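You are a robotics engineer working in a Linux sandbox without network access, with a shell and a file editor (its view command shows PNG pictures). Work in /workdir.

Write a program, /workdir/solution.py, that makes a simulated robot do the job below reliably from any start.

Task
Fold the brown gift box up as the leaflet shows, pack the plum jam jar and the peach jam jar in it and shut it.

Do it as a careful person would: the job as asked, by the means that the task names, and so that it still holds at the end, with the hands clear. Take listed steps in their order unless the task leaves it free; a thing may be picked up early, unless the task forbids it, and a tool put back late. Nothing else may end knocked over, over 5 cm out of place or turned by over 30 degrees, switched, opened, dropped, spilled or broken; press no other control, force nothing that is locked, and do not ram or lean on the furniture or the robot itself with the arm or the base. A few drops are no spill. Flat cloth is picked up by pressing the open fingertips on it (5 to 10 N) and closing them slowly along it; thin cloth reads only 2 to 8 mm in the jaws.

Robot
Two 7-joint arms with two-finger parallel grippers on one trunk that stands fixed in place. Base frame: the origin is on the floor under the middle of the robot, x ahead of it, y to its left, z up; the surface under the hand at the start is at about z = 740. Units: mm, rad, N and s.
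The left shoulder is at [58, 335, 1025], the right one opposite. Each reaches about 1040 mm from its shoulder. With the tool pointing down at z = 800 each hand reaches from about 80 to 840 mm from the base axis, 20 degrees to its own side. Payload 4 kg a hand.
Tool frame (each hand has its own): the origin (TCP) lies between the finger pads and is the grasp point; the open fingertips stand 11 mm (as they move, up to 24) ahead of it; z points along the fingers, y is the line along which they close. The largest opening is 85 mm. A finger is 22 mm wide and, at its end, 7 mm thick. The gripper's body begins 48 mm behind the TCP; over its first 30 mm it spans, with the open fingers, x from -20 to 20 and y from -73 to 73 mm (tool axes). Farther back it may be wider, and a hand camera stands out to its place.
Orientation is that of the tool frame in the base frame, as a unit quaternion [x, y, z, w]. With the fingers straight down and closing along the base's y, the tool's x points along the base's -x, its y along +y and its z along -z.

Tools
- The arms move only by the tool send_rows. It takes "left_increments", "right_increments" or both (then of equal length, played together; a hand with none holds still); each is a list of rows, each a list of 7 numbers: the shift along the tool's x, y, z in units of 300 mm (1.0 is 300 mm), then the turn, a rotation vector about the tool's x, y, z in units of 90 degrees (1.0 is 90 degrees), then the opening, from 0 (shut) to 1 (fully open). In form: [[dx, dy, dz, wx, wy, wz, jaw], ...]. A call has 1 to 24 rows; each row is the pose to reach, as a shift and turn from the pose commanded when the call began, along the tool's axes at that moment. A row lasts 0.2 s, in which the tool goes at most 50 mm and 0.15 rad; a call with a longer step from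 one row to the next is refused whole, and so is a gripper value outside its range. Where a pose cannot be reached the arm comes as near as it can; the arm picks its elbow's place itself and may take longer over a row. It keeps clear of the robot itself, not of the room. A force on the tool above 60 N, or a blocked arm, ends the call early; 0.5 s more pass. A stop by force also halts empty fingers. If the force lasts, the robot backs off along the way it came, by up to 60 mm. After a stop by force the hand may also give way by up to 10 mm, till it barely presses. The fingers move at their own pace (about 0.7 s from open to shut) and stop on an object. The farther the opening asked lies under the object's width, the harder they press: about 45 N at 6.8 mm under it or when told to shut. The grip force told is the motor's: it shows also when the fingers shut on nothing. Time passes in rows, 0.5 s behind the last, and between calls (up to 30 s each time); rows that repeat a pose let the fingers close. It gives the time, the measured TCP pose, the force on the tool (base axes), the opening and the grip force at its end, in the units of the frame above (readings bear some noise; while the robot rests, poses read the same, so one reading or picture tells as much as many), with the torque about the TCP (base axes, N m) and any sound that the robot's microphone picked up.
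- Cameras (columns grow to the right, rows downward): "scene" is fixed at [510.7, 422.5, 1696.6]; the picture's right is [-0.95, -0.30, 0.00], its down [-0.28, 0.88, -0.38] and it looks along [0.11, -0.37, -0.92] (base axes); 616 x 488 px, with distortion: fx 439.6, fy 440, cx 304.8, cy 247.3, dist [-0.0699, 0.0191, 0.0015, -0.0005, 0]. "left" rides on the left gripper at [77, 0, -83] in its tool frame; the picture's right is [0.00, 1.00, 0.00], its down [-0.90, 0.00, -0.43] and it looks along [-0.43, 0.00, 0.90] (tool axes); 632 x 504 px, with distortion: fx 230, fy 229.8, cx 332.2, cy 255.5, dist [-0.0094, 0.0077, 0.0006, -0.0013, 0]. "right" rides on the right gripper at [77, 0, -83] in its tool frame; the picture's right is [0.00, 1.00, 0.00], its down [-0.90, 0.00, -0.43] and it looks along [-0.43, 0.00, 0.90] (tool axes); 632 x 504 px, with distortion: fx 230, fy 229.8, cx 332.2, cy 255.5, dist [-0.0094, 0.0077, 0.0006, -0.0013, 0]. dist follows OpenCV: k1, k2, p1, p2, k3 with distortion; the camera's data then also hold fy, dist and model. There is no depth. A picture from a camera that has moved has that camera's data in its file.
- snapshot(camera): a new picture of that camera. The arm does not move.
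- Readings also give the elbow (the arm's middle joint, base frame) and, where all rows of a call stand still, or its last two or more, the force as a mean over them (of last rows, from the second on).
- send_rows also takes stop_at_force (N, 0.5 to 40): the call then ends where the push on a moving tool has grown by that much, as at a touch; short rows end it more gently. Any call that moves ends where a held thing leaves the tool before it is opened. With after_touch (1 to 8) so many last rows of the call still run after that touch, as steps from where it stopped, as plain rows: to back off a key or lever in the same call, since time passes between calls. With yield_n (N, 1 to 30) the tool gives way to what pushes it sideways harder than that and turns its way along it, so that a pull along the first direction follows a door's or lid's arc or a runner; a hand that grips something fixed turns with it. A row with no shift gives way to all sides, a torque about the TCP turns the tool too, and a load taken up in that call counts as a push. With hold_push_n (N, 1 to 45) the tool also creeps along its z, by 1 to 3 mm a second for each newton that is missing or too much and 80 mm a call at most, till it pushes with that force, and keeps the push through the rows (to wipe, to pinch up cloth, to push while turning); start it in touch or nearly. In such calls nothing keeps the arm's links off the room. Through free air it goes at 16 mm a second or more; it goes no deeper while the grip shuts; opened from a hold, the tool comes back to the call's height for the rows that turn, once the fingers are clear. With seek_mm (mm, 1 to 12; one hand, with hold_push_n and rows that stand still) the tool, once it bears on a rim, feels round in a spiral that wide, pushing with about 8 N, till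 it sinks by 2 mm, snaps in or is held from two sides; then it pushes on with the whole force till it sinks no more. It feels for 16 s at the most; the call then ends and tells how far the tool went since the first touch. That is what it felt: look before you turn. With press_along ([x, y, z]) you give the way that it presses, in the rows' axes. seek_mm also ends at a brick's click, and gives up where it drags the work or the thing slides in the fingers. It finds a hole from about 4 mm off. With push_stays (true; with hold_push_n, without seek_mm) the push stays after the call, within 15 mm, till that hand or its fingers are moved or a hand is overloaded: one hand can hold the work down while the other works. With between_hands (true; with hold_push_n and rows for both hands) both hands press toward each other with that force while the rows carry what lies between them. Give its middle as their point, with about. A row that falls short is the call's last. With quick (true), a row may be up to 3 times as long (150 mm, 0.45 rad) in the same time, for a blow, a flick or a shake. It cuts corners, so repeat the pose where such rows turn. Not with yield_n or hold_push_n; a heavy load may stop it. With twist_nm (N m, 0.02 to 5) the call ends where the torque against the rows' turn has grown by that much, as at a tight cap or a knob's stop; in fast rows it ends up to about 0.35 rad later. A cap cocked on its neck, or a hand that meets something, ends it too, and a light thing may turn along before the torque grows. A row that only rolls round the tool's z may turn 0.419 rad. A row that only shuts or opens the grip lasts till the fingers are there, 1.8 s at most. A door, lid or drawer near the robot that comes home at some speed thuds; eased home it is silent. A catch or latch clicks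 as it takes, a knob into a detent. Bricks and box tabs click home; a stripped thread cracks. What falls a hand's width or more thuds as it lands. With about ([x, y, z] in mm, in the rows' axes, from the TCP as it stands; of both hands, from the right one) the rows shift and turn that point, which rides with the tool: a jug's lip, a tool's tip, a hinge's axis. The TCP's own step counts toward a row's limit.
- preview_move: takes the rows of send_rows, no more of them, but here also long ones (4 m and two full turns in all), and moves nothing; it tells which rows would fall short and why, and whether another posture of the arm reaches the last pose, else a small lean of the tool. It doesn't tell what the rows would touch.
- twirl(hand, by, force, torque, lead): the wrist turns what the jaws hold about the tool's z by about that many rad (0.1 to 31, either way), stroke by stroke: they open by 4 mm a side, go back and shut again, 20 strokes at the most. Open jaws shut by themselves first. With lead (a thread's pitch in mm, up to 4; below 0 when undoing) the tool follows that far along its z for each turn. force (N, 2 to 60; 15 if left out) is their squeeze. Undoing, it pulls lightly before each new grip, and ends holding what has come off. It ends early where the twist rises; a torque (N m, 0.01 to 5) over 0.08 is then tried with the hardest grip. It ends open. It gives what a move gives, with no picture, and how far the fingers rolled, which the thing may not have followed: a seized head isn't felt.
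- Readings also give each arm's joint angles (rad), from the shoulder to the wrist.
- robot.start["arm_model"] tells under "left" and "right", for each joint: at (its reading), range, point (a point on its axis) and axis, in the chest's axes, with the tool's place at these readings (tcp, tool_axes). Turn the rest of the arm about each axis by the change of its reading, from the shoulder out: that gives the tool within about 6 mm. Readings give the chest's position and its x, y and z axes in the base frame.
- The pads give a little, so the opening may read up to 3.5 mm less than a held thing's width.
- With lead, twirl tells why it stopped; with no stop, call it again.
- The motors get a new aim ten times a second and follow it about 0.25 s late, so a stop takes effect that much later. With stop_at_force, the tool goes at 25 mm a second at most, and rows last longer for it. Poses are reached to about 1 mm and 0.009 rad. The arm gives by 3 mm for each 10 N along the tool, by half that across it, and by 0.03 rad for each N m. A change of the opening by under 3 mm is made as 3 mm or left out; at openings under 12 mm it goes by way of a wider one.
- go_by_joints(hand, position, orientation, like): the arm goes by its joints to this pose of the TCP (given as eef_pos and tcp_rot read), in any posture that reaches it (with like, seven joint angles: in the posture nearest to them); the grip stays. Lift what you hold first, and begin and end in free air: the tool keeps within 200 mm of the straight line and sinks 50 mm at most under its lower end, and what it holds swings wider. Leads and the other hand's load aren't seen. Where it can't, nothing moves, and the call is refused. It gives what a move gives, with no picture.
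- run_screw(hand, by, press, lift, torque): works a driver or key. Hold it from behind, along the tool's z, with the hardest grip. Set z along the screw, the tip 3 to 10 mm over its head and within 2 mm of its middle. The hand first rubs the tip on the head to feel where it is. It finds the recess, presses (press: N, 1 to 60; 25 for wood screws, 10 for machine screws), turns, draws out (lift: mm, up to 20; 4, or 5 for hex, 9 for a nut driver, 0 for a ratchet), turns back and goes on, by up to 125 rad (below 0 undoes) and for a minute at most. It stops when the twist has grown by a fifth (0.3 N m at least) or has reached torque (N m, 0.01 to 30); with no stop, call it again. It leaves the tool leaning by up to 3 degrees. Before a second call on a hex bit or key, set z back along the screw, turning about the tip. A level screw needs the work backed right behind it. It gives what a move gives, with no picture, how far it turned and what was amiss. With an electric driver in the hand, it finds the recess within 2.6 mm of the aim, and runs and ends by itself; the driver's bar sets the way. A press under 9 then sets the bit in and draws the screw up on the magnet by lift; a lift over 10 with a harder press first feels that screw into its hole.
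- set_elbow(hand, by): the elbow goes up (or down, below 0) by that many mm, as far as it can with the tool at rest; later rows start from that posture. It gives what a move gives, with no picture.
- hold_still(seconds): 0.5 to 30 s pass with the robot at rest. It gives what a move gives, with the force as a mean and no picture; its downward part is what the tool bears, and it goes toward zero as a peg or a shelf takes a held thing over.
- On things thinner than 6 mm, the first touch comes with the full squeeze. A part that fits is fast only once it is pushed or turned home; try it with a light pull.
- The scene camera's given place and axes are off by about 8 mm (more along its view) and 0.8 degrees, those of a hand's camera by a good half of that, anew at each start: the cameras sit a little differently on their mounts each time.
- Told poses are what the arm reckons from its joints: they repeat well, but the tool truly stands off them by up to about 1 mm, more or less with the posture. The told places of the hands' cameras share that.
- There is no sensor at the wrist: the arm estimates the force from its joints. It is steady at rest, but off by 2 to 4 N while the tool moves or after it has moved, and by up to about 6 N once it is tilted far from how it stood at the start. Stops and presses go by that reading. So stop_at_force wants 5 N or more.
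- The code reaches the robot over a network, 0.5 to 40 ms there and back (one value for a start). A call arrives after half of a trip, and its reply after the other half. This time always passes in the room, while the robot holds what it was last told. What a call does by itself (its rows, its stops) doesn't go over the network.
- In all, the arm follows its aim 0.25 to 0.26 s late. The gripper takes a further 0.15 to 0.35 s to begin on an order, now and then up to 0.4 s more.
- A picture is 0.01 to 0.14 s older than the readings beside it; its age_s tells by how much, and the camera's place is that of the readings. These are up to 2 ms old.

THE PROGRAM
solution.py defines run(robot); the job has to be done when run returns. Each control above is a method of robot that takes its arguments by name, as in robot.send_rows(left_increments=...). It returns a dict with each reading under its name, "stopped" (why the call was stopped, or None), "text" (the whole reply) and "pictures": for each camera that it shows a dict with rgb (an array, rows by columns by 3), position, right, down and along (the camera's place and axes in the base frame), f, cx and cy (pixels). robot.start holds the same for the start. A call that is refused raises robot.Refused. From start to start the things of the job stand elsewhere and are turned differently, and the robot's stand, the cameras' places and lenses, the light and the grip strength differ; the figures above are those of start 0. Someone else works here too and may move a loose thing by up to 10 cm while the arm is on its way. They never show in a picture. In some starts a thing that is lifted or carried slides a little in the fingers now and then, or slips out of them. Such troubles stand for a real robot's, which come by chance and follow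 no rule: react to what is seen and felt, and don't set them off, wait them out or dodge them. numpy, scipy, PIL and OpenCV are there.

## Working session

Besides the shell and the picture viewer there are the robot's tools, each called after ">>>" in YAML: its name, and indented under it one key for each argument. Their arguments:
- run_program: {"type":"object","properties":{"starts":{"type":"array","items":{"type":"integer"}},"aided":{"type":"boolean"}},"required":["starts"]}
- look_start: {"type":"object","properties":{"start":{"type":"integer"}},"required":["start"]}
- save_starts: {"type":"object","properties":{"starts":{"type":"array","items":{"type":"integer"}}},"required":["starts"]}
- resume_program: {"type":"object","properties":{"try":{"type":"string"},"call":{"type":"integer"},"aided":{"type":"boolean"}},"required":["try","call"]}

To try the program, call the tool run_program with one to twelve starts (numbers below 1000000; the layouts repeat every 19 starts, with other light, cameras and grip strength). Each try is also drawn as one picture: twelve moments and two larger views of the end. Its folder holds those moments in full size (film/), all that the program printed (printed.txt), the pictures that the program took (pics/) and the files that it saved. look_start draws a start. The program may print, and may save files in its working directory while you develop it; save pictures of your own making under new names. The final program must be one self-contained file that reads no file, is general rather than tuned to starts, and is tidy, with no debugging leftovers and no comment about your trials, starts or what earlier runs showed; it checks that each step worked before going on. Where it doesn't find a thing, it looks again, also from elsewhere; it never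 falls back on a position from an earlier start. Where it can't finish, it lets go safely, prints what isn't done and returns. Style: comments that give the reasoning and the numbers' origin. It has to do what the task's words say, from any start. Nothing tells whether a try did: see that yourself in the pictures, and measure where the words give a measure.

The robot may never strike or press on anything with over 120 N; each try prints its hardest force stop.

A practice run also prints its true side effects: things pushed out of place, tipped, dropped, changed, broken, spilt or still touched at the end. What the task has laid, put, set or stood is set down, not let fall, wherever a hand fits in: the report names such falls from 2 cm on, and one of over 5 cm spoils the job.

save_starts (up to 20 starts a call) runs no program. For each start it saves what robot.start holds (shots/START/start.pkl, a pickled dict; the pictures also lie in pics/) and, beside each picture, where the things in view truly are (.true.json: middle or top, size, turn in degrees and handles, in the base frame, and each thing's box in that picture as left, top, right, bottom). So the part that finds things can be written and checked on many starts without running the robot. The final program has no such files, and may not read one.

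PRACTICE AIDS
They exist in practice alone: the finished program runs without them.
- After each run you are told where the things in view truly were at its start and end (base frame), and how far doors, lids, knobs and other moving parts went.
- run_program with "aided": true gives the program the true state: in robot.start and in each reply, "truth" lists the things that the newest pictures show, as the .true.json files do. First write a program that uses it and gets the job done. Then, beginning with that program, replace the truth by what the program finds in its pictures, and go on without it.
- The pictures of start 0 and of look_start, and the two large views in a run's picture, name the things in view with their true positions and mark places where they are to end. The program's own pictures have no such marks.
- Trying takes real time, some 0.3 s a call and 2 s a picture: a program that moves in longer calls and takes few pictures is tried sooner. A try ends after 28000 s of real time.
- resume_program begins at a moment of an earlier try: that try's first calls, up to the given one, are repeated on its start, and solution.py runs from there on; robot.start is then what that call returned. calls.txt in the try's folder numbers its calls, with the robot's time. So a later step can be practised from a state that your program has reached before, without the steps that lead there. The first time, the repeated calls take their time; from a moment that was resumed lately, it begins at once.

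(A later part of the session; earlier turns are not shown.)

```bash
cd /workdir; cat > dev/geo.py <<'E'
import json,pickle,numpy as np
from collections import defaultdict
D=defaultdict(lambda: defaultdict(list))
for i in range(19):
    T={}
    for c in ['scene','left','right']:
        for t in json.load(open(f'shots/{i}/pics/000_{c}.true.json'))['things']: T[t['name']]=t
    b=T['brown gift box']
    try: a=np.array(T['brown gift box lid']['centre'])-np.array(T['brown gift box front wall']['centre'])
    except KeyError: continue
    y=np.arctan2(a[1],a[0])-np.pi/2
    R=np.array([[np.cos(y),-np.sin(y),0],[np.sin(y),np.cos(y),0],[0,0,1]])
    for n,t in T.items():
        if 'brown' not in n:
            if 'jar' not in n: print(i,t)
            continue
        for k in ['centre','pivot','top']:
            if k in t: D[n][k].append(R.T@(np.array(t[k])-b['centre']))
        if 'handles' in t: D[n]['h'].append(R.T@(np.array(t['handles'][0])-b['centre']))
        if 'axis' in t: D[n]['axis'].append(R.T@np.array(t['axis'])); D[n]['so'].append(t['shut_open']); D[n]['now'].append(t['now'])
for n in sorted(D):
    print(n,{k:(np.round(np.mean(v,0),1).tolist()) for k,v in D[n].items()},len(list(D[n].values())[0]))
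E
python3 dev/geo.py
```

```text
brown gift box {'centre': [0.0, 0.0, 0.0]} 6
brown gift box back wall {'centre': [0.0, 85.8, 0.0], 'pivot': [-0.0, 54.1, 0.0], 'axis': [1.0, -0.0, 0.0], 'so': [90.0, 0.0], 'now': 0.0} 6
brown gift box front wall {'centre': [-0.1, -85.1, 0.0], 'pivot': [0.2, -54.1, 0.0], 'axis': [-1.0, 0.0, 0.0], 'so': [90.0, 0.0], 'now': 0.0} 6
brown gift box inside {'top': [-0.1, 3.8, 2.0]} 6
brown gift box left back ear {'centre': [-113.7, 84.0, 0.0], 'pivot': [-89.8, 86.3, 0.0], 'h': [-131.9, 80.2, 0.0], 'axis': [0.0, 1.0, 0.0], 'so': [90.0, 0.0], 'now': 0.0} 6
brown gift box left front ear {'centre': [-113.8, -84.0, 0.0], 'pivot': [-90.0, -86.1, 0.0], 'h': [-131.8, -80.4, 0.0], 'axis': [0.0, 1.0, 0.0], 'so': [90.0, 0.0], 'now': 0.0} 6
brown gift box left inner wall {'centre': [-194.4, -0.1, 0.0], 'pivot': [-163.0, -0.0, 0.0], 'h': [-217.4, -0.1, 0.0], 'axis': [0.0, 1.0, 0.0], 'so': [90.0, 0.0], 'now': 0.0} 6
brown gift box left lid wing {'centre': [-105.2, 169.6, 0.0], 'pivot': [-82.1, 168.1, 0.0], 'h': [-127.9, 180.1, 0.0], 'axis': [0.0, 1.0, 0.0], 'so': [90.0, 0.0], 'now': 0.0} 6
brown gift box left outer wall {'centre': [-125.1, 0.1, 0.0], 'pivot': [-93.2, -0.2, 0.0], 'axis': [0.0, 1.0, 0.0], 'so': [90.0, 0.0], 'now': 0.0} 6
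brown gift box left wall top {'centre': [-159.9, -0.1, 0.0], 'pivot': [-156.4, -0.1, 0.0], 'axis': [0.0, 1.0, 0.0], 'so': [90.0, 0.0], 'now': 0.0} 6
brown gift box lid {'centre': [-0.1, 169.4, 0.0], 'pivot': [0.0, 116.9, 0.0], 'axis': [1.0, -0.0, 0.0], 'so': [90.0, 0.0], 'now': 0.0} 6
brown gift box right back ear {'centre': [114.1, 83.8, 0.0], 'pivot': [90.1, 86.1, 0.0], 'h': [132.0, 80.2, 0.0], 'axis': [0.0, -1.0, 0.0], 'so': [90.0, 0.0], 'now': 0.0} 3
brown gift box right front ear {'centre': [113.3, -83.9, 0.0], 'pivot': [89.8, -86.0, 0.0], 'h': [131.9, -79.7, 0.0], 'axis': [-0.0, -1.0, 0.0], 'so': [90.0, 0.0], 'now': 0.0} 3
brown gift box right inner wall {'centre': [193.8, 0.2, 0.0], 'pivot': [163.1, -0.0, 0.0], 'h': [217.0, -0.3, 0.0], 'axis': [-0.0, -1.0, 0.0], 'so': [90.0, 0.0], 'now': 0.0} 4
brown gift box right lid wing {'centre': [105.1, 169.2, 0.0], 'pivot': [82.5, 167.7, 0.0], 'h': [127.9, 179.7, 0.0], 'axis': [-0.0, -1.0, 0.0], 'so': [90.0, 0.0], 'now': 0.0} 2
brown gift box right outer wall {'centre': [124.9, 0.2, 0.0], 'pivot': [93.2, -0.2, 0.0], 'axis': [-0.0, -1.0, 0.0], 'so': [90.0, 0.0], 'now': 0.0} 4
brown gift box right wall top {'centre': [159.3, -0.6, 0.0], 'pivot': [156.2, -0.0, 0.0], 'axis': [0.0, -1.0, 0.0], 'so': [90.0, 0.0], 'now': 0.0} 1
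brown gift box tuck flap {'centre': [-0.1, 249.2, 0.0], 'pivot': [0.1, 220.9, 0.0], 'h': [-0.5, 269.5, 0.0], 'axis': [1.0, 0.0, 0.0], 'so': [90.0, 0.0], 'now': 0.0} 1
```

```bash
cd /workdir; cat > dev/lib0.py <<'E'
import numpy as np, cv2
from scipy.spatial.transform import Rotation as Rot, Slerp

def unit(v):
    v=np.asarray(v,float); return v/np.linalg.norm(v)
def frame(z,y):
    z=unit(z); y=np.asarray(y,float); y=unit(y-z*(y@z)); return np.column_stack([np.cross(y,z),y,z])
def rotz(a): return Rot.from_euler('z',a,degrees=True).as_matrix()
def rotv(axis,a): return Rot.from_rotvec(unit(axis)*np.radians(a)).as_matrix()
HANDS=('left','right')
class Arms:
    def __init__(s,robot):
        s.robot=robot; s.last=robot.start; s.cmd={}; s.n=0
        for h in HANDS:
            s.sync(h); s.cmd[h][2]=min(85,s.last[h+'_opening'])
    def pose(s,h):
        return np.array(s.last[h+'_eef_pos'],float),Rot.from_quat(s.last[h+'_tcp_rot']).as_matrix()
    def sync(s,h):
        p,R=s.pose(h); s.cmd[h]=[p,R,s.cmd[h][2] if h in s.cmd else 85]
    def play(s,paths,**kw):
        n=max(len(v) for v in paths.values())
        for i in range(0,n,24):
            args={}; ends={}
            for h,path in paths.items():
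                path=path+[path[-1]]*(n-len(path))
                p0,R0,_=s.cmd[h]; rows=[]
                for p,R,j in path[i:i+24]:
                    rows.append([*map(float,R0.T@(p-p0)/300),*map(float,Rot.from_matrix(R0.T@R).as_rotvec()/(np.pi/2)),float(np.clip(j/85,0,1))])
                    ends[h]=[np.array(p),np.array(R),j]
                args[h+'_increments']=rows
            s.last=s.robot.send_rows(**args,**kw); s.n+=1
            s.cmd.update(ends)
            if s.last['stopped']:
                print('STOPPED',s.last['stopped'])
                for h in paths: s.sync(h)
                break
        return s.last
    def path(s,h,way,step=40,turn=0.13):
        p0,R0,j0=s.cmd[h]; out=[]
        for p,R,j in way:
            p=p0 if p is None else np.asarray(p,float); R=R0 if R is None else R; j=j0 if j is None else j
            rv=Rot.from_matrix(R0.T@R).as_rotvec()
            n=max(1,int(np.ceil(np.linalg.norm(p-p0)/step)),int(np.ceil(np.linalg.norm(rv)/turn)))
            for k in range(1,n+1):
                out.append((p0+(p-p0)*k/n,R0@Rot.from_rotvec(rv*k/n).as_matrix(),j))
            p0,R0,j0=p,R,j
        return out
    def go(s,h,p=None,R=None,j=None,step=40,**kw):
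        return s.play({h:s.path(h,[(p,R,j)],step)},**kw)
    def snap(s,c):
        r=s.robot.snapshot(camera=c); s.n+=1; s.shot=r; return r['pictures'][c]
E
cat > dev/e1.py <<'E'
def run(robot):
    A=Arms(robot)
    print([t for t in robot.start['truth'] if 'leaf' in t['name']])
    r=A.go('right',[450,-300,1050]); print(r['text']); print(r.keys()); print(list(r['pictures']))
    # leaflet at (856,309,873), faces -x
    for cam in ([640,320,980],[700,410,960],[700,230,960],[680,410,900],[680,230,900]):
        R=frame([1,0,-1.15],[0,1,0])
        p=np.array(cam)-R@[77,0,-83]
        r=A.go('left',p,R); print(r['text'])
        A.snap('left')
    A.go('left',[500,200,1000],frame([0,0,-1],[0,1,0]))
    A.snap('scene')
    print(A.shot['text'])
E
cat dev/lib0.py dev/e1.py > solution.py
```

```text
(no output)
```

>>> run_program:
  starts: [4]
  aided: true

```text
start 4: the program ran to its end; ended at 13 s after 13 calls; force stops 0; side effects: none; picture: runs/002_start4/film.png
truly, at the start (base frame, mm): brown gift box middle [482.0, 148.0, 741.0], turned -10.0 degrees; plum jam jar middle [473.0, -42.0, 763.0], turned -63.0 degrees; brown gift box inside top [483.0, 152.0, 743.0], turned -10.0 degrees; peach jam jar middle [550.0, -80.0, 763.0], turned -90.0 degrees; brown gift box lid middle [513.0, 315.0, 741.0], turned to -0.0 degrees (shut 90.0, open 0.0); brown gift box tuck flap middle [528.0, 394.0, 741.0], turned to -0.0 degrees (shut 90.0, open 0.0); brown gift box right lid wing middle [617.0, 296.0, 741.0], turned to 0.0 degrees (shut 90.0, open 0.0); brown gift box back wall middle [498.0, 232.0, 741.0], turned to -0.0 degrees (shut 90.0, open 0.0); brown gift box left lid wing middle [410.0, 334.0, 741.0], turned to 0.0 degrees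 (shut 90.0, open 0.0); brown gift box right back ear middle [610.0, 210.0, 741.0], turned to 0.0 degrees (shut 90.0, open 0.0); brown gift box left back ear middle [386.0, 251.0, 741.0], turned to 0.0 degrees (shut 90.0, open 0.0); brown gift box right outer wall middle [605.0, 125.0, 741.0], turned to -0.0 degrees (shut 90.0, open 0.0); brown gift box right wall top middle [640.0, 119.0, 741.0], turned to 0.0 degrees (shut 90.0, open 0.0); brown gift box left outer wall middle [360.0, 171.0, 741.0], turned to -0.0 degrees (shut 90.0, open 0.0); brown gift box right inner wall middle [673.0, 113.0, 741.0], turned to 0.0 degrees (shut 90.0, open 0.0); gift box leaflet middle [856.0, 309.0, 873.0], turned -87.0 degrees
truly, at the end (base frame, mm): brown gift box middle [482.0, 148.0, 741.0], turned -10.0 degrees; plum jam jar middle [473.0, -42.0, 763.0], turned -63.0 degrees; brown gift box inside top [483.0, 152.0, 743.0], turned -10.0 degrees; peach jam jar middle [550.0, -80.0, 763.0], turned -90.0 degrees; brown gift box back wall middle [498.0, 232.0, 741.0], turned to -0.0 degrees (shut 90.0, open 0.0); brown gift box right back ear middle [610.0, 210.0, 741.0], turned to 0.0 degrees (shut 90.0, open 0.0); brown gift box lid middle [513.0, 315.0, 741.0], turned to -0.0 degrees (shut 90.0, open 0.0); brown gift box left back ear middle [386.0, 251.0, 741.0], turned to 0.0 degrees (shut 90.0, open 0.0); brown gift box right outer wall middle [605.0, 125.0, 741.0], turned to -0.0 degrees (shut 90.0, open 0.0); brown gift box front wall middle [467.0, 64.0, 741.0], turned to 0.0 degrees (shut 90.0, open 0.0); brown gift box left outer wall middle [360.0, 171.0, 741.0], turned to -0.0 degrees (shut 90.0, open 0.0); brown gift box right lid wing middle [617.0, 296.0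, 741.0], turned to 0.0 degrees (shut 90.0, open 0.0); brown gift box left lid wing middle [410.0, 334.0, 741.0], turned to 0.0 degrees (shut 90.0, open 0.0); brown gift box right wall top middle [640.0, 119.0, 741.0], turned to 0.0 degrees (shut 90.0, open 0.0); brown gift box right front ear middle [579.0, 45.0, 741.0], turned to -0.0 degrees (shut 90.0, open 0.0); brown gift box left wall top middle [325.0, 177.0, 741.0], turned to -0.0 degrees (shut 90.0, open 0.0)
truly, parts that move: brown gift box lid turns from 90 (shut) to 0 (open) degrees: -0 at the start, -0 to -0 on the way, -0 at the end; brown gift box tuck flap turns from 90 (shut) to 0 (open) degrees: -0 at the start, -0 to -0 on the way, -0 at the end; brown gift box right lid wing turns from 90 (shut) to 0 (open) degrees: 0 at the start, 0 to 0 on the way, 0 at the end; brown gift box back wall turns from 90 (shut) to 0 (open) degrees: -0 at the start, -0 to -0 on the way, -0 at the end; brown gift box left lid wing turns from 90 (shut) to 0 (open) degrees: 0 at the start, 0 to 0 on the way, 0 at the end; brown gift box right back ear turns from 90 (shut) to 0 (open) degrees: 0 at the start, 0 to 0 on the way, 0 at the end; brown gift box left back ear turns from 90 (shut) to 0 (open) degrees: 0 at the start, 0 to 0 on the way, 0 at the end; brown gift box right outer wall turns from 90 (shut) to 0 (open) degrees: -0 at the start, -0 to -0 on the way, -0 at the end
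588, 0.272, 1.36, 2.787]
right_elbow: [163.8, -413.0, 1424.0]
left joints allow a turn about the tool's z of: [0.524, -6.283]
chest position: [0.1, -0.1, 1024.9]
chest axes: [[1.0, 0.0, 0.0], [0.0, 1.0, 0.0], [0.0, 0.0, 1.0]]
t: 6.0
left_eef_pos: [813.1, 231.1, 948.3]
left_tcp_rot: [-0.002, 0.937, 0.002, 0.349]
left_force: [1.9, 1.3, 0.6]
left_ft_torque: [0.03, 0.37, 0.1]
left_opening: 85.1
left_grip_force: 0.1
left_joint angles: [-0.246, 0.92, -0.881, 1.314, 1.358, 0.744, 2.094]
left_elbow: [380.0, 417.9, 1284.0]
right_eef_pos: [450.1, -299.8, 1050.1]
right_tcp_rot: [0.0, 1.0, 0.0, 0.0]
right_force: [0.3, -1.0, 0.0]
right_ft_torque: [0.24, 0.08, -0.08]
right_opening: 85.1
right_grip_force: 0.0
right_joint angles: [-0.613, 0.333, -0.935, 1.588, 0.272, 1.36, 2.787]
right_elbow: [163.8, -413.0, 1424.0]
left joints allow a turn about the tool's z of: [0.873, -6.283]
chest position: [0.1, 0.0, 1024.9]
chest axes: [[1.0, 0.0, 0.0], [0.0, 1.0, -0.0001], [0.0, 0.0001, 1.0]]
t: 8.3
left_eef_pos: [792.6, 409.9, 887.9]
left_tcp_rot: [0.0, 0.937, 0.0, 0.35]
left_force: [0.1, 0.6, 1.0]
left_ft_torque: [0.01, 0.28, 0.03]
left_opening: 85.1
left_grip_force: 0.0
left_joint angles: [-0.613, 0.977, -0.885, 1.471, 1.435, 0.504, 2.234]
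left_elbow: [339.1, 534.9, 1264.1]
right_eef_pos: [450.1, -300.0, 1050.1]
right_tcp_rot: [0.0, 1.0, 0.0, 0.0]
right_force: [0.0, -1.6, 0.0]
right_ft_torque: [0.3, 0.07, -0.09]
right_opening: 85.1
right_grip_force: 0.1
right_joint angles: [-0.614, 0.333, -0.935, 1.588, 0.272, 1.36, 2.787]
right_elbow: [163.8, -413.0, 1424.0]
left joints allow a turn about the tool's z of: [0.698, -6.283]
chest position: [0.1, -0.1, 1024.9]
chest axes: [[1.0, 0.0, 0.0], [0.0, 1.0, 0.0], [0.0, 0.0, 1.0]]
t: 9.9
left_eef_pos: [792.7, 230.4, 888.1]
left_tcp_rot: [-0.001, 0.937, 0.002, 0.35]
left_force: [1.0, 2.9, 0.2]
left_ft_torque: [-0.2, 0.36, -0.23]
left_opening: 85.1
left_grip_force: 0.1
left_joint angles: [-0.241, 0.953, -0.815, 1.457, 1.559, 0.658, 1.845]
left_elbow: [389.1, 418.0, 1272.1]
right_eef_pos: [450.1, -299.9, 1050.1]
right_tcp_rot: [0.0, 1.0, 0.0, 0.0]
right_force: [-0.5, -1.4, 0.1]
right_ft_torque: [0.27, -0.05, -0.05]
right_opening: 85.1
right_grip_force: 0.1
right_joint angles: [-0.613, 0.333, -0.935, 1.588, 0.272, 1.36, 2.787]
right_elbow: [163.8, -413.0, 1424.0]
left joints allow a turn about the tool's z of: [1.222, -4.887]
chest position: [0.1, 0.0, 1024.9]
chest axes: [[1.0, -0.0001, 0.0], [0.0001, 1.0, -0.0001], [0.0, 0.0001, 1.0]]
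taken
```

```bash
cd /workdir; ls -R runs/002_start4; head -40 runs/002_start4/printed.txt; cat runs/002_start4/calls.txt | cut -c1-200
```

```text
runs/002_start4:
calls.txt
film
film.png
pics
printed.txt
solution.py

runs/002_start4/film:
00_0s.png
01_0s.png
02_6s.png
03_6s.png
04_6s.png
05_13s.png
06_13s.png
07_13s.png
08_13s.png
09_13s.png
10_13s.png
11_13s.png

runs/002_start4/pics:
000_left.json
000_left.png
000_right.json
000_right.png
000_scene.json
000_scene.png
003_left.json
003_left.png
005_left.json
005_left.png
008_left.json
008_left.png
010_left.json
010_left.png
012_left.json
012_left.png
015_scene.json
015_scene.png
[{'name': 'gift box leaflet', 'centre': [856.0, 309.0, 873.0], 'size': [420.0, 193.0, 265.0], 'yaw': -87.0, 'tilt': 0, 'foot_top_z': [740.0, 1005.0]}]
t: 1.3
left_eef_pos: [538.7, 320.7, 975.3]
left_tcp_rot: [0.0, 1.0, -0.001, 0.0]
left_force: [0.1, -0.4, 0.0]
left_ft_torque: [0.09, -0.04, 0.04]
left_opening: 85.1
left_grip_force: 0.1
left_joint angles: [-0.62, 0.764, -1.213, 1.466, 0.717, 1.403, 2.527]
left_elbow: [288.0, 504.8, 1333.0]
right_eef_pos: [449.9, -299.9, 1050.3]
right_tcp_rot: [0.0, 1.0, 0.001, 0.002]
right_force: [0.2, -1.7, 1.7]
right_ft_torque: [0.39, 0.35, -0.02]
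right_opening: 85.1
right_grip_force: 0.0
right_joint angles: [-0.618, 0.33, -0.939, 1.592, 0.271, 1.354, 2.791]
right_elbow: [162.9, -412.9, 1425.0]
right joints allow a turn about the tool's z of: [6.109, -1.047]
chest position: [0.1, -0.1, 1024.9]
chest axes: [[1.0, 0.0, 0.0], [0.0, 1.0, 0.0], [0.0, 0.0, 1.0]]
dict_keys(['stopped', 'text', 't', 'left_eef_pos', 'left_tcp_rot', 'left_force', 'left_ft_torque', 'left_opening', 'left_grip_force', 'left_joint angles', 'left_elbow', 'right_eef_pos', 'right_tcp_rot', 'right_force', 'right_ft_torque', 'right_opening', 'right_grip_force', 'right_joint angles', 'right_elbow', "right joints allow a turn about the tool's z of", 'chest position', 'chest axes', 'truth', 'pictures'])
[]
t: 3.0
left_eef_pos: [752.5, 320.0, 967.5]
left_tcp_rot: [-0.001, 0.937, 0.002, 0.35]
left_force: [0.4, 0.4, 0.7]
left_ft_torque: [0.06, 0.3, 0.0]
left_opening: 85.1
left_grip_force: 0.1
left_joint angles: [-0.517, 0.787, -0.953, 1.566, 1.344, 0.637, 2.117]
left_elbow: [311.9, 482.0, 1326.1]
right_eef_pos: [450.0, -299.9, 1050.2]
right_tcp_rot: [0.0, 1.0, 0.0, 0.0]
right_force: [0.3, -1.4, 0.8]
right_ft_torque: [0.32, 0.23, 0.0]
right_opening: 85.1
right_grip_force: 0.1
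right_joint angles: [-0.613, 0.332, -0.935, 1.588, 0.272, 1.36, 2.787]
right_elbow: [163.8, -413.0, 1424.0]
1 1.3 s send_rows
2 3.0 s send_rows
3 3.1 s snapshot
4 4.5 s send_rows
5 4.5 s snapshot
6 6.0 s send_rows
7 6.1 s snapshot
8 8.3 s send_rows
9 8.3 s snapshot
10 9.9 s send_rows
11 9.9 s snapshot
12 12.7 s send_rows
13 12.7 s snapshot
```

View /workdir/runs/002_start4/film.png

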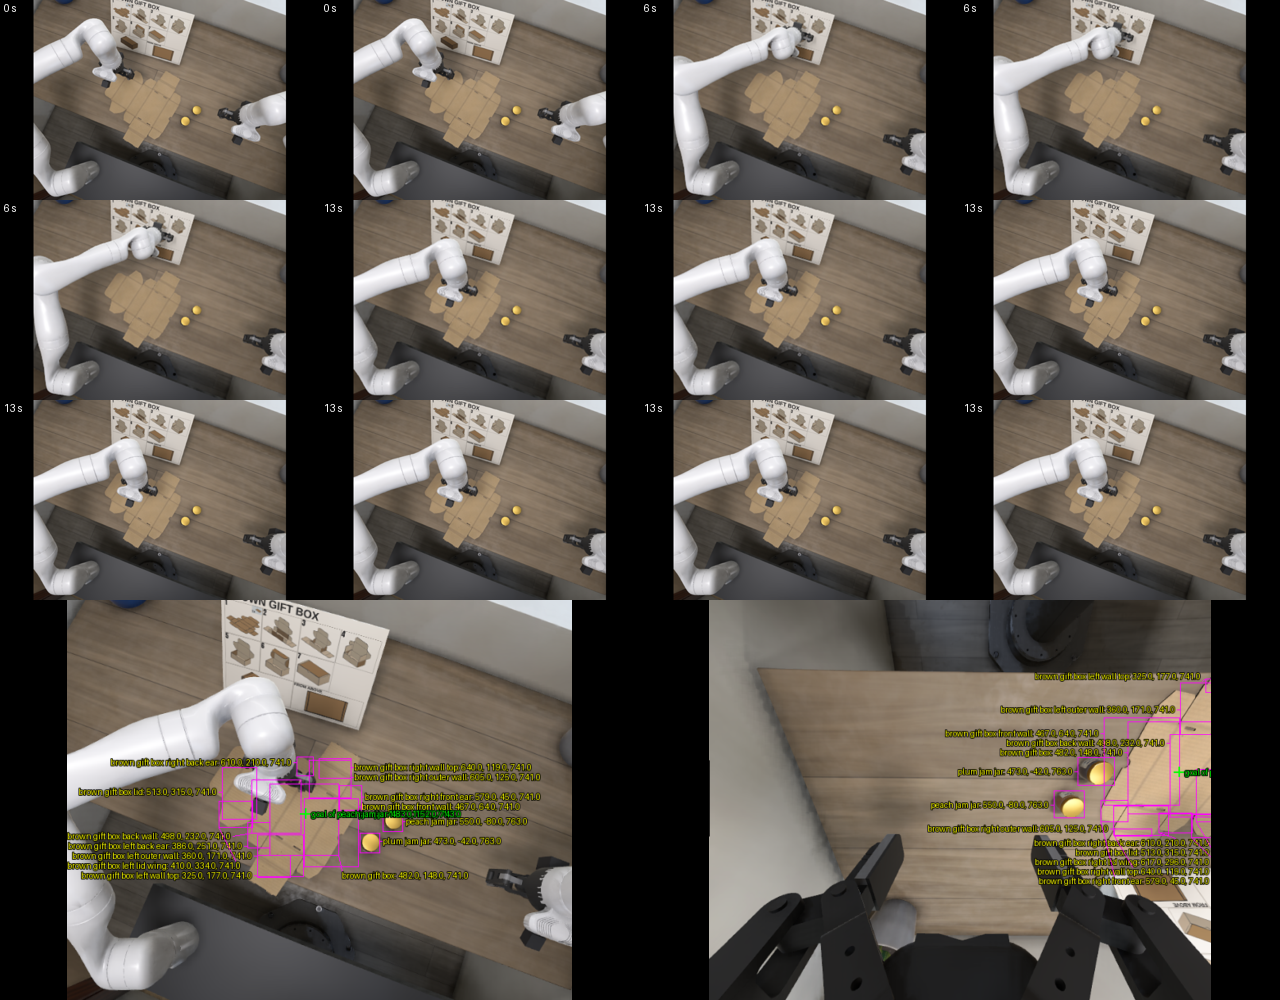

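```bash
cd /workdir; python3 -c "
import cv2,numpy as np
ims=[cv2.imread(f'runs/002_start4/pics/{n}_left.png')[::-1,::-1] for n in ['005','008','010','012']]
cv2.imwrite('view/a.png',cv2.resize(np.vstack([np.hstack(ims[:2]),np.hstack(ims[2:])]),None,fx=1.5,fy=1.5,interpolation=cv2.INTER_CUBIC))
"
```

```text
(no output)
```

View /workdir/view/a.png

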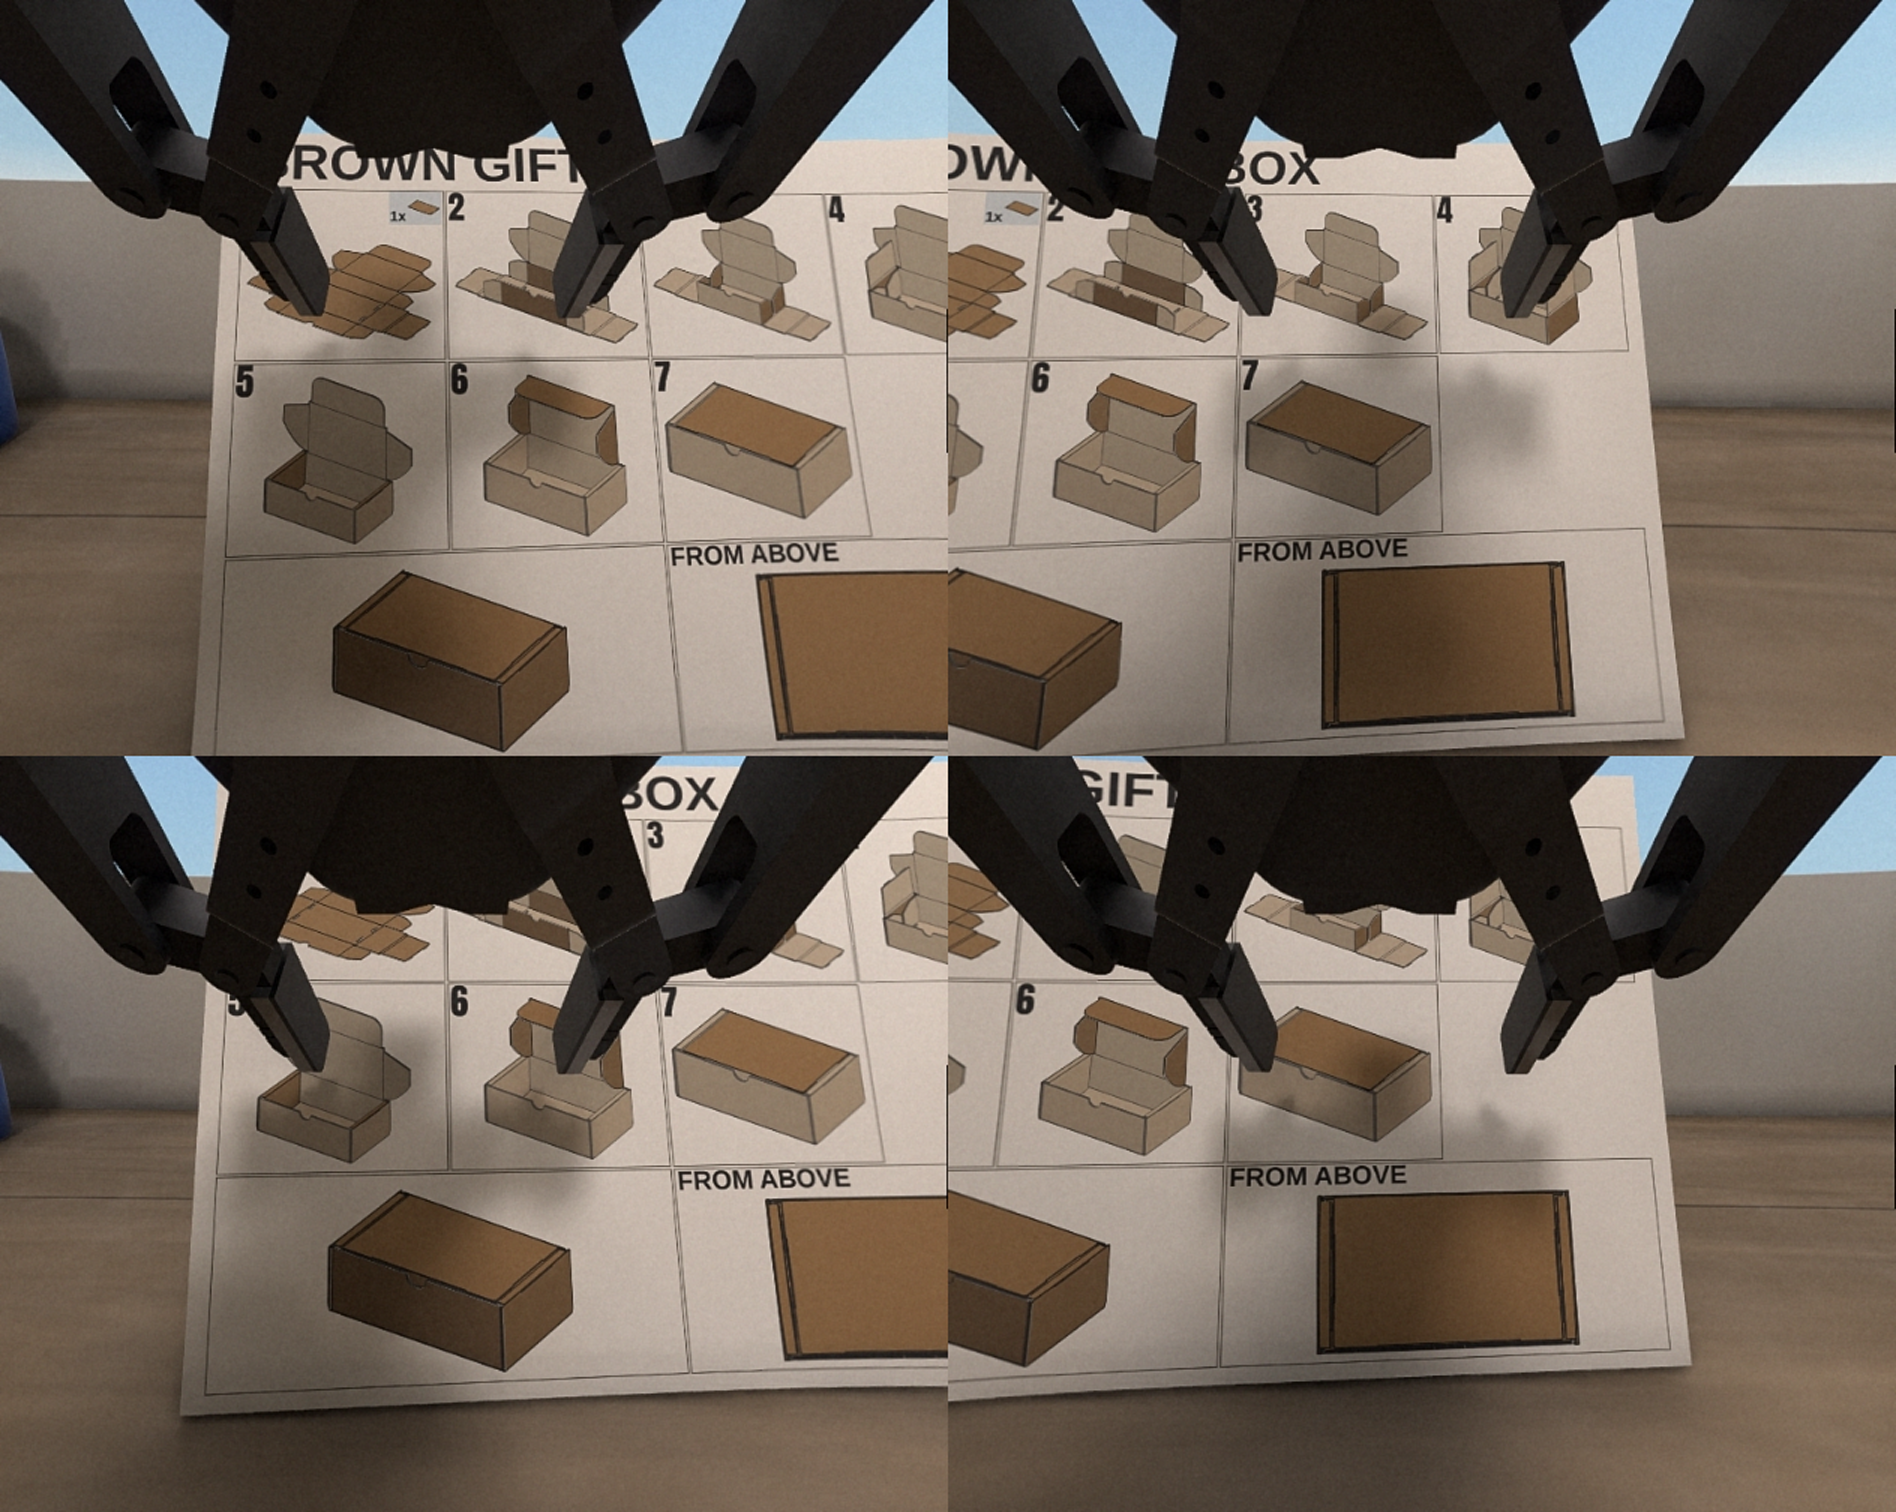

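```bash
cd /workdir; cat >> dev/lib0.py <<'E'
def show(A,tag=''):
    r=A.last
    s=f"{tag} t={r['t']}"
    for h in HANDS: s+=f" | {h[0]} p={r[h+'_eef_pos']} F={r[h+'_force']} o={r[h+'_opening']} g={r[h+'_grip_force']}"
    extra={k:v for k,v in r.items() if not k.startswith(('left','right','chest')) and k not in('text','truth','pictures','t','stopped','scene')}
    print(s,r['stopped'] or '',extra or '')
def truth(A,cam='scene',tag=''):
    A.snap(cam)
    T={t['name'].replace('brown gift box','').strip():t for t in A.shot['truth']}
    print(tag,'[%d]'%A.n,{k:(t['now'] if 'now' in t else (t.get('centre'),t['yaw'],t.get('tilt'))) for k,t in T.items() if ('now' in t and abs(t['now'])>0.9) or k==''})
    return T
E
cat > dev/e2.py <<'E'
def run(robot):
    A=Arms(robot)
    D=frame([0,0,-1],[0,1,0])
    C=np.array([572,196,740.])
    Rc=frame([-0.43,0,-0.9],[0,1,0])
    for cam in ([600,196,1000],[700,196,930],[540,300,900],[540,90,900]):
        A.go('left',np.array(cam)-Rc@[77,0,-83],Rc); A.snap('left')
    # closed tip height
    A.go('left',[440,330,800],D,0)
    A.go('left',[440,330,775],D,0); show(A)
    A.go('left',[440,330,750],D,0,step=2,stop_at_force=6); show(A,'table'); print(A.last['text'])
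    A.last=robot.hold_still(seconds=0.5); show(A)
    A.go('left',[440,330,780],D,0)
    A.go('left',[572,240,780],D,0)
    A.go('left',[572,240,750],D,0,step=2,stop_at_force=6); show(A,'card')
    A.last=robot.hold_still(seconds=0.5); show(A)
    A.snap('left')
    Rs=frame([0,1,-0.5],[1,0,0])
    A.go('right',[572,0,820],frame([0,1,-0.5],[-1,0,0]) if 0 else D@rotv([0,0,1],-90),85); show(A)
    A.snap('right')
    A.snap('scene')
E
cat dev/lib0.py dev/e2.py > solution.py
```

```text
(no output)
```

>>> run_program:
  starts: [3]
  aided: true

```text
start 3: the program ran to its end; ended at 28 s after 20 calls; force stops 0; side effects: none; picture: runs/003_start3/film.png
truly, at the start (base frame, mm): brown gift box middle [572.0, 196.0, 741.0], turned -90.0 degrees; plum jam jar middle [549.0, -171.0, 763.0], turned -87.0 degrees; brown gift box inside top [576.0, 196.0, 743.0], turned -90.0 degrees; peach jam jar middle [636.0, -196.0, 763.0], turned -86.0 degrees; brown gift box left front ear middle [488.0, 310.0, 741.0], turned to -0.0 degrees (shut 90.0, open 0.0); brown gift box front wall middle [487.0, 197.0, 741.0], turned to 0.0 degrees (shut 90.0, open 0.0); brown gift box left outer wall middle [573.0, 321.0, 741.0], turned to -0.0 degrees (shut 90.0, open 0.0); brown gift box left wall top middle [573.0, 356.0, 741.0], turned to 0.0 degrees (shut 90.0, open 0.0); brown gift box left inner wall middle [573.0, 390.0, 741.0], turned to 0.0 degrees (shut 90.0, open 0.0); brown gift box right inner wall middle [571.0, 2.0, 741.0], turned to 0.0 degrees (shut 90.0, open 0.0); brown gift box right front ear middle [487.0, 83.0, 741.0], turned to -0.0 degrees (shut 90.0, open 0.0); brown gift box left back ear middle [657.0, 310.0, 741.0], turned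 to 0.0 degrees (shut 90.0, open 0.0); brown gift box back wall middle [658.0, 196.0, 741.0], turned to -0.0 degrees (shut 90.0, open 0.0); brown gift box right wall top middle [571.0, 36.0, 741.0], turned to 0.0 degrees (shut 90.0, open 0.0); brown gift box right outer wall middle [571.0, 71.0, 741.0], turned to -0.0 degrees (shut 90.0, open 0.0); brown gift box right back ear middle [656.0, 82.0, 741.0], turned to 0.0 degrees (shut 90.0, open 0.0)
truly, at the end (base frame, mm): brown gift box middle [572.0, 196.0, 741.0], turned -90.0 degrees; plum jam jar middle [549.0, -171.0, 763.0], turned -87.0 degrees; brown gift box inside top [576.0, 196.0, 743.0], turned -90.0 degrees; peach jam jar middle [636.0, -196.0, 763.0], turned -86.0 degrees; brown gift box front wall middle [487.0, 197.0, 741.0], turned to 0.0 degrees (shut 90.0, open 0.0); brown gift box left front ear middle [488.0, 310.0, 741.0], turned to -0.0 degrees (shut 90.0, open 0.0); brown gift box right inner wall middle [571.0, 2.0, 741.0], turned to 0.0 degrees (shut 90.0, open 0.0); brown gift box right wall top middle [571.0, 36.0, 741.0], turned to 0.0 degrees (shut 90.0, open 0.0); brown gift box left outer wall middle [573.0, 321.0, 741.0], turned to -0.0 degrees (shut 90.0, open 0.0); brown gift box right outer wall middle [571.0, 71.0, 741.0], turned to -0.0 degrees (shut 90.0, open 0.0); brown gift box left wall top middle [573.0, 356.0, 741.0], turned to 0.0 degrees (shut 90.0, open 0.0); brown gift box right front ear middle [487.0, 83.0, 741.0], turned to -0.0 degrees (shut 90.0, open 0.0); brown gift box left inner wall middle [573.0, 390.0, 741.0], turned to 0.0 degrees (shut 90.0, open 0.0); brown gift box right back ear middle [656.0, 82.0, 741.0], turned to 0.0 degrees (shut 90.0, open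 0.0); brown gift box back wall middle [658.0, 196.0, 741.0], turned to -0.0 degrees (shut 90.0, open 0.0); brown gift box left back ear middle [657.0, 310.0, 741.0], turned to 0.0 degrees (shut 90.0, open 0.0)
truly, parts that move: brown gift box left front ear turns from 90 (shut) to 0 (open) degrees: -0 at the start, -0 to -0 on the way, -0 at the end; brown gift box front wall turns from 90 (shut) to 0 (open) degrees: 0 at the start, 0 to 0 on the way, 0 at the end; brown gift box left outer wall turns from 90 (shut) to 0 (open) degrees: -0 at the start, -0 to -0 on the way, -0 at the end; brown gift box left wall top turns from 90 (shut) to 0 (open) degrees: 0 at the start, 0 to 0 on the way, 0 at the end; brown gift box left inner wall turns from 90 (shut) to 0 (open) degrees: 0 at the start, 0 to 0 on the way, 0 at the end; brown gift box right inner wall turns from 90 (shut) to 0 (open) degrees: 0 at the start, 0 to 0 on the way, 0 at the end; brown gift box right front ear turns from 90 (shut) to 0 (open) degrees: -0 at the start, -0 to -0 on the way, -0 at the end; brown gift box left back ear turns from 90 (shut) to 0 (open) degrees: 0 at the start, 0 to 0 on the way, 0 at the end
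 t=12.2 | l p=[343.8, 333.0, 835.5] F=[-0.4, 0.9, 3.6] o=0.0 g=26.1 | r p=[507.9, -192.9, 986.9] F=[0.7, -1.0, -0.4] o=85.1 g=0.0  
table t=15.3 | l p=[344.2, 332.5, 810.9] F=[1.0, 0.2, 2.4] o=0.0 g=26.2 | r p=[507.9, -192.9, 986.9] F=[0.7, -1.1, -0.5] o=85.1 g=0.0  
t: 15.3
left_eef_pos: [344.2, 332.5, 810.9]
left_tcp_rot: [0.002, 1.0, -0.001, 0.01]
left_force: [1.0, 0.2, 2.4]
left_ft_torque: [-0.02, 0.1, 0.0]
left_opening: 0.0
left_grip_force: 26.2
left_joint angles: [-0.34, 0.438, -0.417, 2.356, 0.459, 0.398, 2.681]
left_elbow: [224.1, 394.2, 1406.9]
right_eef_pos: [507.9, -192.9, 986.9]
right_tcp_rot: [0.0, 1.0, 0.003, -0.003]
right_force: [0.7, -1.1, -0.5]
right_ft_torque: [0.21, -0.09, 0.01]
right_opening: 85.1
right_grip_force: 0.0
right_joint angles: [-0.241, 0.581, -0.885, 1.48, 0.45, 1.297, 2.456]
right_elbow: [279.0, -391.9, 1378.9]
left joints allow a turn about the tool's z of: [1.222, -6.283]
chest position: [-0.1, 0.0, 1024.7]
chest axes: [[1.0, 0.0, 0.0], [0.0, 1.0, 0.0], [0.0, 0.0, 1.0]]
 t=16.4 | l p=[344.4, 332.5, 811.2] F=[1.0, 0.2, 2.3] o=0.0 g=25.9 | r p=[507.9, -192.9, 986.9] F=[0.6, -1.1, -0.5] o=85.1 g=0.0  
card t=23.5 | l p=[476.0, 242.0, 814.3] F=[0.8, 0.0, 3.8] o=0.0 g=25.9 | r p=[507.9, -192.9, 986.9] F=[0.8, -0.4, -0.6] o=85.1 g=0.0  
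 t=24.5 | l p=[476.2, 242.0, 814.1] F=[0.6, 0.0, 3.7] o=0.0 g=26.0 | r p=[507.9, -192.9, 986.9] F=[0.9, -0.3, -0.7] o=85.1 g=0.1  
 t=27.9 | l p=[476.3, 242.0, 814.2] F=[0.5, 0.0, 3.8] o=0.0 g=26.2 | r p=[558.0, -43.5, 856.3] F=[-0.2, -0.7, -0.3] o=85.1 g=0.1
```

```bash
cd /workdir; python3 - <<'E'
import re
s=open('dev/lib0.py').read()
s=s.replace("""            if s.last['stopped']:
                print('STOPPED',s.last['stopped'])
                for h in paths: s.sync(h)
                break
""","""            for l in s.last['text'].splitlines():
                if not l.startswith(('t:','left_','right_','chest','left joints','right joints')): print('  NOTE[%d]'%s.n,l)
            if s.last['stopped']:
                print('STOPPED',s.last['stopped'])
                for h in paths: s.sync(h)
                break
            for h in paths:
                p,R=s.pose(h); e=np.linalg.norm(p-s.cmd[h][0]); a=Rot.from_matrix(R.T@s.cmd[h][1]).magnitude()
                if e>8 or a>0.06:
                    print('  OFF[%d]'%s.n,h,np.round(p-s.cmd[h][0],1),round(a,3),s.last[h+'_joint angles'],s.last[h+'_force']); s.sync(h)
""")
open('dev/lib0.py','w').write(s)
E
cat dev/lib0.py dev/e2.py > solution.py; cat runs/003_start3/printed.txt | head; cat runs/003_start3/calls.txt;  cat runs/003_start3/pics/0{02,04,06,08}*.json; ls runs/003_start3/pics/
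```

```text
 t=12.2 | l p=[343.8, 333.0, 835.5] F=[-0.4, 0.9, 3.6] o=0.0 g=26.1 | r p=[507.9, -192.9, 986.9] F=[0.7, -1.0, -0.4] o=85.1 g=0.0  
table t=15.3 | l p=[344.2, 332.5, 810.9] F=[1.0, 0.2, 2.4] o=0.0 g=26.2 | r p=[507.9, -192.9, 986.9] F=[0.7, -1.1, -0.5] o=85.1 g=0.0  
t: 15.3
left_eef_pos: [344.2, 332.5, 810.9]
left_tcp_rot: [0.002, 1.0, -0.001, 0.01]
left_force: [1.0, 0.2, 2.4]
left_ft_torque: [-0.02, 0.1, 0.0]
left_opening: 0.0
left_grip_force: 26.2
left_joint angles: [-0.34, 0.438, -0.417, 2.356, 0.459, 0.398, 2.681]
1 2.0 s send_rows
2 2.1 s snapshot
3 4.0 s send_rows
4 4.1 s snapshot
5 6.8 s send_rows
6 6.8 s snapshot
7 9.3 s send_rows
8 9.4 s snapshot
9 11.5 s send_rows
10 12.2 s send_rows
11 15.3 s send_rows
12 16.4 s hold_still
13 17.1 s send_rows
14 19.2 s send_rows
15 23.5 s send_rows
16 24.5 s hold_still
17 24.6 s snapshot
18 27.9 s send_rows
19 27.9 s snapshot
20 28.0 s snapshot
{"position": [594.5, 197.6, 1003.4], "right": [-0.002, 1.0, 0.0001], "down": [0.9999, 0.002, 0.0147], "along": [0.0147, 0.0002, -0.9999], "f": 230.0, "cx": 332.2, "cy": 255.5, "fy": 229.8, "dist": [-0.0094, 0.0077, 0.0006, -0.0013, 0], "model": "radial", "age_s": 0.082}{"position": [599.9, 198.0, 997.1], "right": [-0.0021, 1.0, -0.0023], "down": [0.9998, 0.0021, 0.0223], "along": [0.0223, -0.0022, -0.9998], "f": 230.0, "cx": 332.2, "cy": 255.5, "fy": 229.8, "dist": [-0.0094, 0.0077, 0.0006, -0.0013, 0], "model": "radial", "age_s": 0.076}000_left.json
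000_left.png
000_right.json
000_right.png
000_scene.json
000_scene.png
002_left.json
002_left.png
004_left.json
004_left.png
007_left.json
007_left.png
009_left.json
009_left.png
021_left.json
021_left.png
023_right.json
023_right.png
024_scene.json
024_scene.pngcat: 'runs/003_start3/pics/006*.json': No such file or directory
cat: 'runs/003_start3/pics/008*.json': No such file or directory
```

>>> run_program:
  starts: [3]
  aided: true

```text
start 3: the program ran to its end; ended at 23 s after 20 calls; force stops 0; side effects: gift box is still touched; picture: runs/004_start3/film.png
truly, at the start (base frame, mm): brown gift box middle [572.0, 196.0, 741.0], turned -90.0 degrees; plum jam jar middle [549.0, -171.0, 763.0], turned -87.0 degrees; brown gift box inside top [576.0, 196.0, 743.0], turned -90.0 degrees; peach jam jar middle [636.0, -196.0, 763.0], turned -86.0 degrees; brown gift box left front ear middle [488.0, 310.0, 741.0], turned to -0.0 degrees (shut 90.0, open 0.0); brown gift box front wall middle [487.0, 197.0, 741.0], turned to 0.0 degrees (shut 90.0, open 0.0); brown gift box left outer wall middle [573.0, 321.0, 741.0], turned to -0.0 degrees (shut 90.0, open 0.0); brown gift box left wall top middle [573.0, 356.0, 741.0], turned to 0.0 degrees (shut 90.0, open 0.0); brown gift box left inner wall middle [573.0, 390.0, 741.0], turned to 0.0 degrees (shut 90.0, open 0.0); brown gift box right inner wall middle [571.0, 2.0, 741.0], turned to 0.0 degrees (shut 90.0, open 0.0); brown gift box right front ear middle [487.0, 83.0, 741.0], turned to -0.0 degrees (shut 90.0, open 0.0); brown gift box left back ear middle [657.0, 310.0, 741.0], turned to 0.0 degrees (shut 90.0, open 0.0); brown gift box back wall middle [658.0, 196.0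, 741.0], turned to -0.0 degrees (shut 90.0, open 0.0); brown gift box right wall top middle [571.0, 36.0, 741.0], turned to 0.0 degrees (shut 90.0, open 0.0); brown gift box right outer wall middle [571.0, 71.0, 741.0], turned to -0.0 degrees (shut 90.0, open 0.0); brown gift box right back ear middle [656.0, 82.0, 741.0], turned to 0.0 degrees (shut 90.0, open 0.0)
truly, at the end (base frame, mm): brown gift box middle [572.0, 196.0, 741.0], turned -90.0 degrees; plum jam jar middle [549.0, -171.0, 763.0], turned -87.0 degrees; brown gift box inside top [576.0, 196.0, 743.0], turned -90.0 degrees; peach jam jar middle [636.0, -196.0, 763.0], turned -86.0 degrees; brown gift box left outer wall middle [573.0, 321.0, 742.0], turned to 0.0 degrees (shut 90.0, open 0.0); brown gift box front wall middle [487.0, 197.0, 742.0], turned to 0.0 degrees (shut 90.0, open 0.0); brown gift box back wall middle [658.0, 196.0, 741.0], turned to -0.0 degrees (shut 90.0, open 0.0); brown gift box left front ear middle [489.0, 310.0, 742.0], turned to 0.0 degrees (shut 90.0, open 0.0); brown gift box left back ear middle [657.0, 310.0, 742.0], turned to 0.0 degrees (shut 90.0, open 0.0); brown gift box left wall top middle [573.0, 356.0, 742.0], turned to -0.0 degrees (shut 90.0, open 0.0); brown gift box right inner wall middle [571.0, 2.0, 742.0], turned to -0.0 degrees (shut 90.0, open 0.0); brown gift box right wall top middle [571.0, 36.0, 742.0], turned to -0.0 degrees (shut 90.0, open 0.0); brown gift box left inner wall middle [573.0, 390.0, 742.0], turned to -0.0 degrees (shut 90.0, open 0.0); brown gift box right outer wall middle [571.0, 71.0, 742.0], turned to 0.0 degrees (shut 90.0, open 0.0); brown gift box lid middle [742.0, 195.0, 742.0], turned to 0.0 degrees (shut 90.0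, open 0.0); brown gift box right front ear middle [487.0, 83.0, 742.0], turned to 0.0 degrees (shut 90.0, open 0.0)
truly, parts that move: brown gift box left front ear turns from 90 (shut) to 0 (open) degrees: -0 at the start, -0 to -0 on the way, 0 at the end; brown gift box front wall turns from 90 (shut) to 0 (open) degrees: 0 at the start, 0 to 0 on the way, 0 at the end; brown gift box left outer wall turns from 90 (shut) to 0 (open) degrees: -0 at the start, -0 to -0 on the way, 0 at the end; brown gift box left wall top turns from 90 (shut) to 0 (open) degrees: 0 at the start, 0 to 0 on the way, -0 at the end; brown gift box left inner wall turns from 90 (shut) to 0 (open) degrees: 0 at the start, 0 to 0 on the way, -0 at the end; brown gift box right inner wall turns from 90 (shut) to 0 (open) degrees: 0 at the start, 0 to 0 on the way, -0 at the end; brown gift box right front ear turns from 90 (shut) to 0 (open) degrees: -0 at the start, -0 to -0 on the way, 0 at the end; brown gift box left back ear turns from 90 (shut) to 0 (open) degrees: 0 at the start, 0 to 0 on the way, 0 at the end
ce on the tool changed by as much as was asked; the commanded pose now lies on the row's line, as far along as the tool got"}
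t: 12.4
left_eef_pos: [441.0, 330.6, 763.9]
left_tcp_rot: [0.002, 1.0, 0.0, 0.0]
left_force: [0.2, 0.0, 4.8]
left_ft_torque: [0.03, 0.04, 0.2]
left_opening: 0.0
left_grip_force: 26.1
left_joint angles: [-0.229, 0.677, -0.312, 2.068, 0.449, 0.459, 2.719]
left_elbow: [314.2, 394.9, 1354.2]
right_eef_pos: [507.9, -192.9, 986.9]
right_tcp_rot: [0.0, 1.0, 0.003, -0.003]
right_force: [-1.1, -0.7, -0.6]
right_ft_torque: [0.07, -0.29, -0.03]
right_opening: 85.1
right_grip_force: 0.1
right_joint angles: [-0.241, 0.581, -0.885, 1.48, 0.45, 1.297, 2.456]
right_elbow: [279.0, -391.9, 1378.9]
left joints allow a turn about the tool's z of: [1.047, -6.283]
chest position: [-0.1, 0.0, 1024.7]
chest axes: [[1.0, 0.0, 0.0], [0.0, 1.0, 0.0], [0.0, 0.0, 1.0]]
stopped in row 8 (left hand): the force on the tool changed by as much as was asked; the commanded pose now lies on the row's line, as far along as the tool got
 t=13.5 | l p=[440.9, 330.6, 763.9] F=[0.1, 0.2, 4.3] o=0.0 g=26.3 | r p=[507.9, -192.9, 986.9] F=[-1.1, -0.7, -0.6] o=85.1 g=0.2  
  NOTE[14] stopped in row 9 (left hand): the force on the tool changed by as much as was asked; the commanded pose now lies on the row's line, as far along as the tool got
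STOPPED stopped in row 9 (left hand): the force on the tool changed by as much as was asked; the commanded pose now lies on the row's line, as far along as the tool got
card t=18.0 | l p=[572.3, 239.9, 766.9] F=[1.1, 1.4, 4.9] o=0.0 g=22.5 | r p=[507.9, -192.9, 986.9] F=[0.6, -0.2, -0.1] o=85.1 g=0.0 stopped in row 9 (left hand): the force on the tool changed by as much as was asked; the commanded pose now lies on the row's line, as far along as the tool got {'stopped in row 9 (left hand)': "the force on the tool changed by as much as was asked; the commanded pose now lies on the row's line, as far along as the tool got"}
 t=19.0 | l p=[572.3, 239.9, 766.9] F=[1.1, 1.4, 4.7] o=0.0 g=23.4 | r p=[507.9, -192.9, 986.9] F=[0.6, -0.2, -0.1] o=85.1 g=0.1  
  NOTE[16] right hand out of reach, approached as far as the arm can: row 11 (row 11: joint 7 at its end (1 is at the shoulder); short by 17.0 mm and 0.105 rad)
  OFF[16] right [-14.9 -42.2  35.4] 0.345 [0.052, 1.546, -1.965, 1.271, 1.672, 1.951, 3.06] [0.0, 0.3, 0.3]
 t=22.4 | l p=[572.4, 240.0, 766.9] F=[1.4, 0.8, 4.6] o=0.0 g=23.1 | r p=[557.1, -42.2, 855.4] F=[0.0, 0.3, 0.3] o=85.1 g=0.1
```

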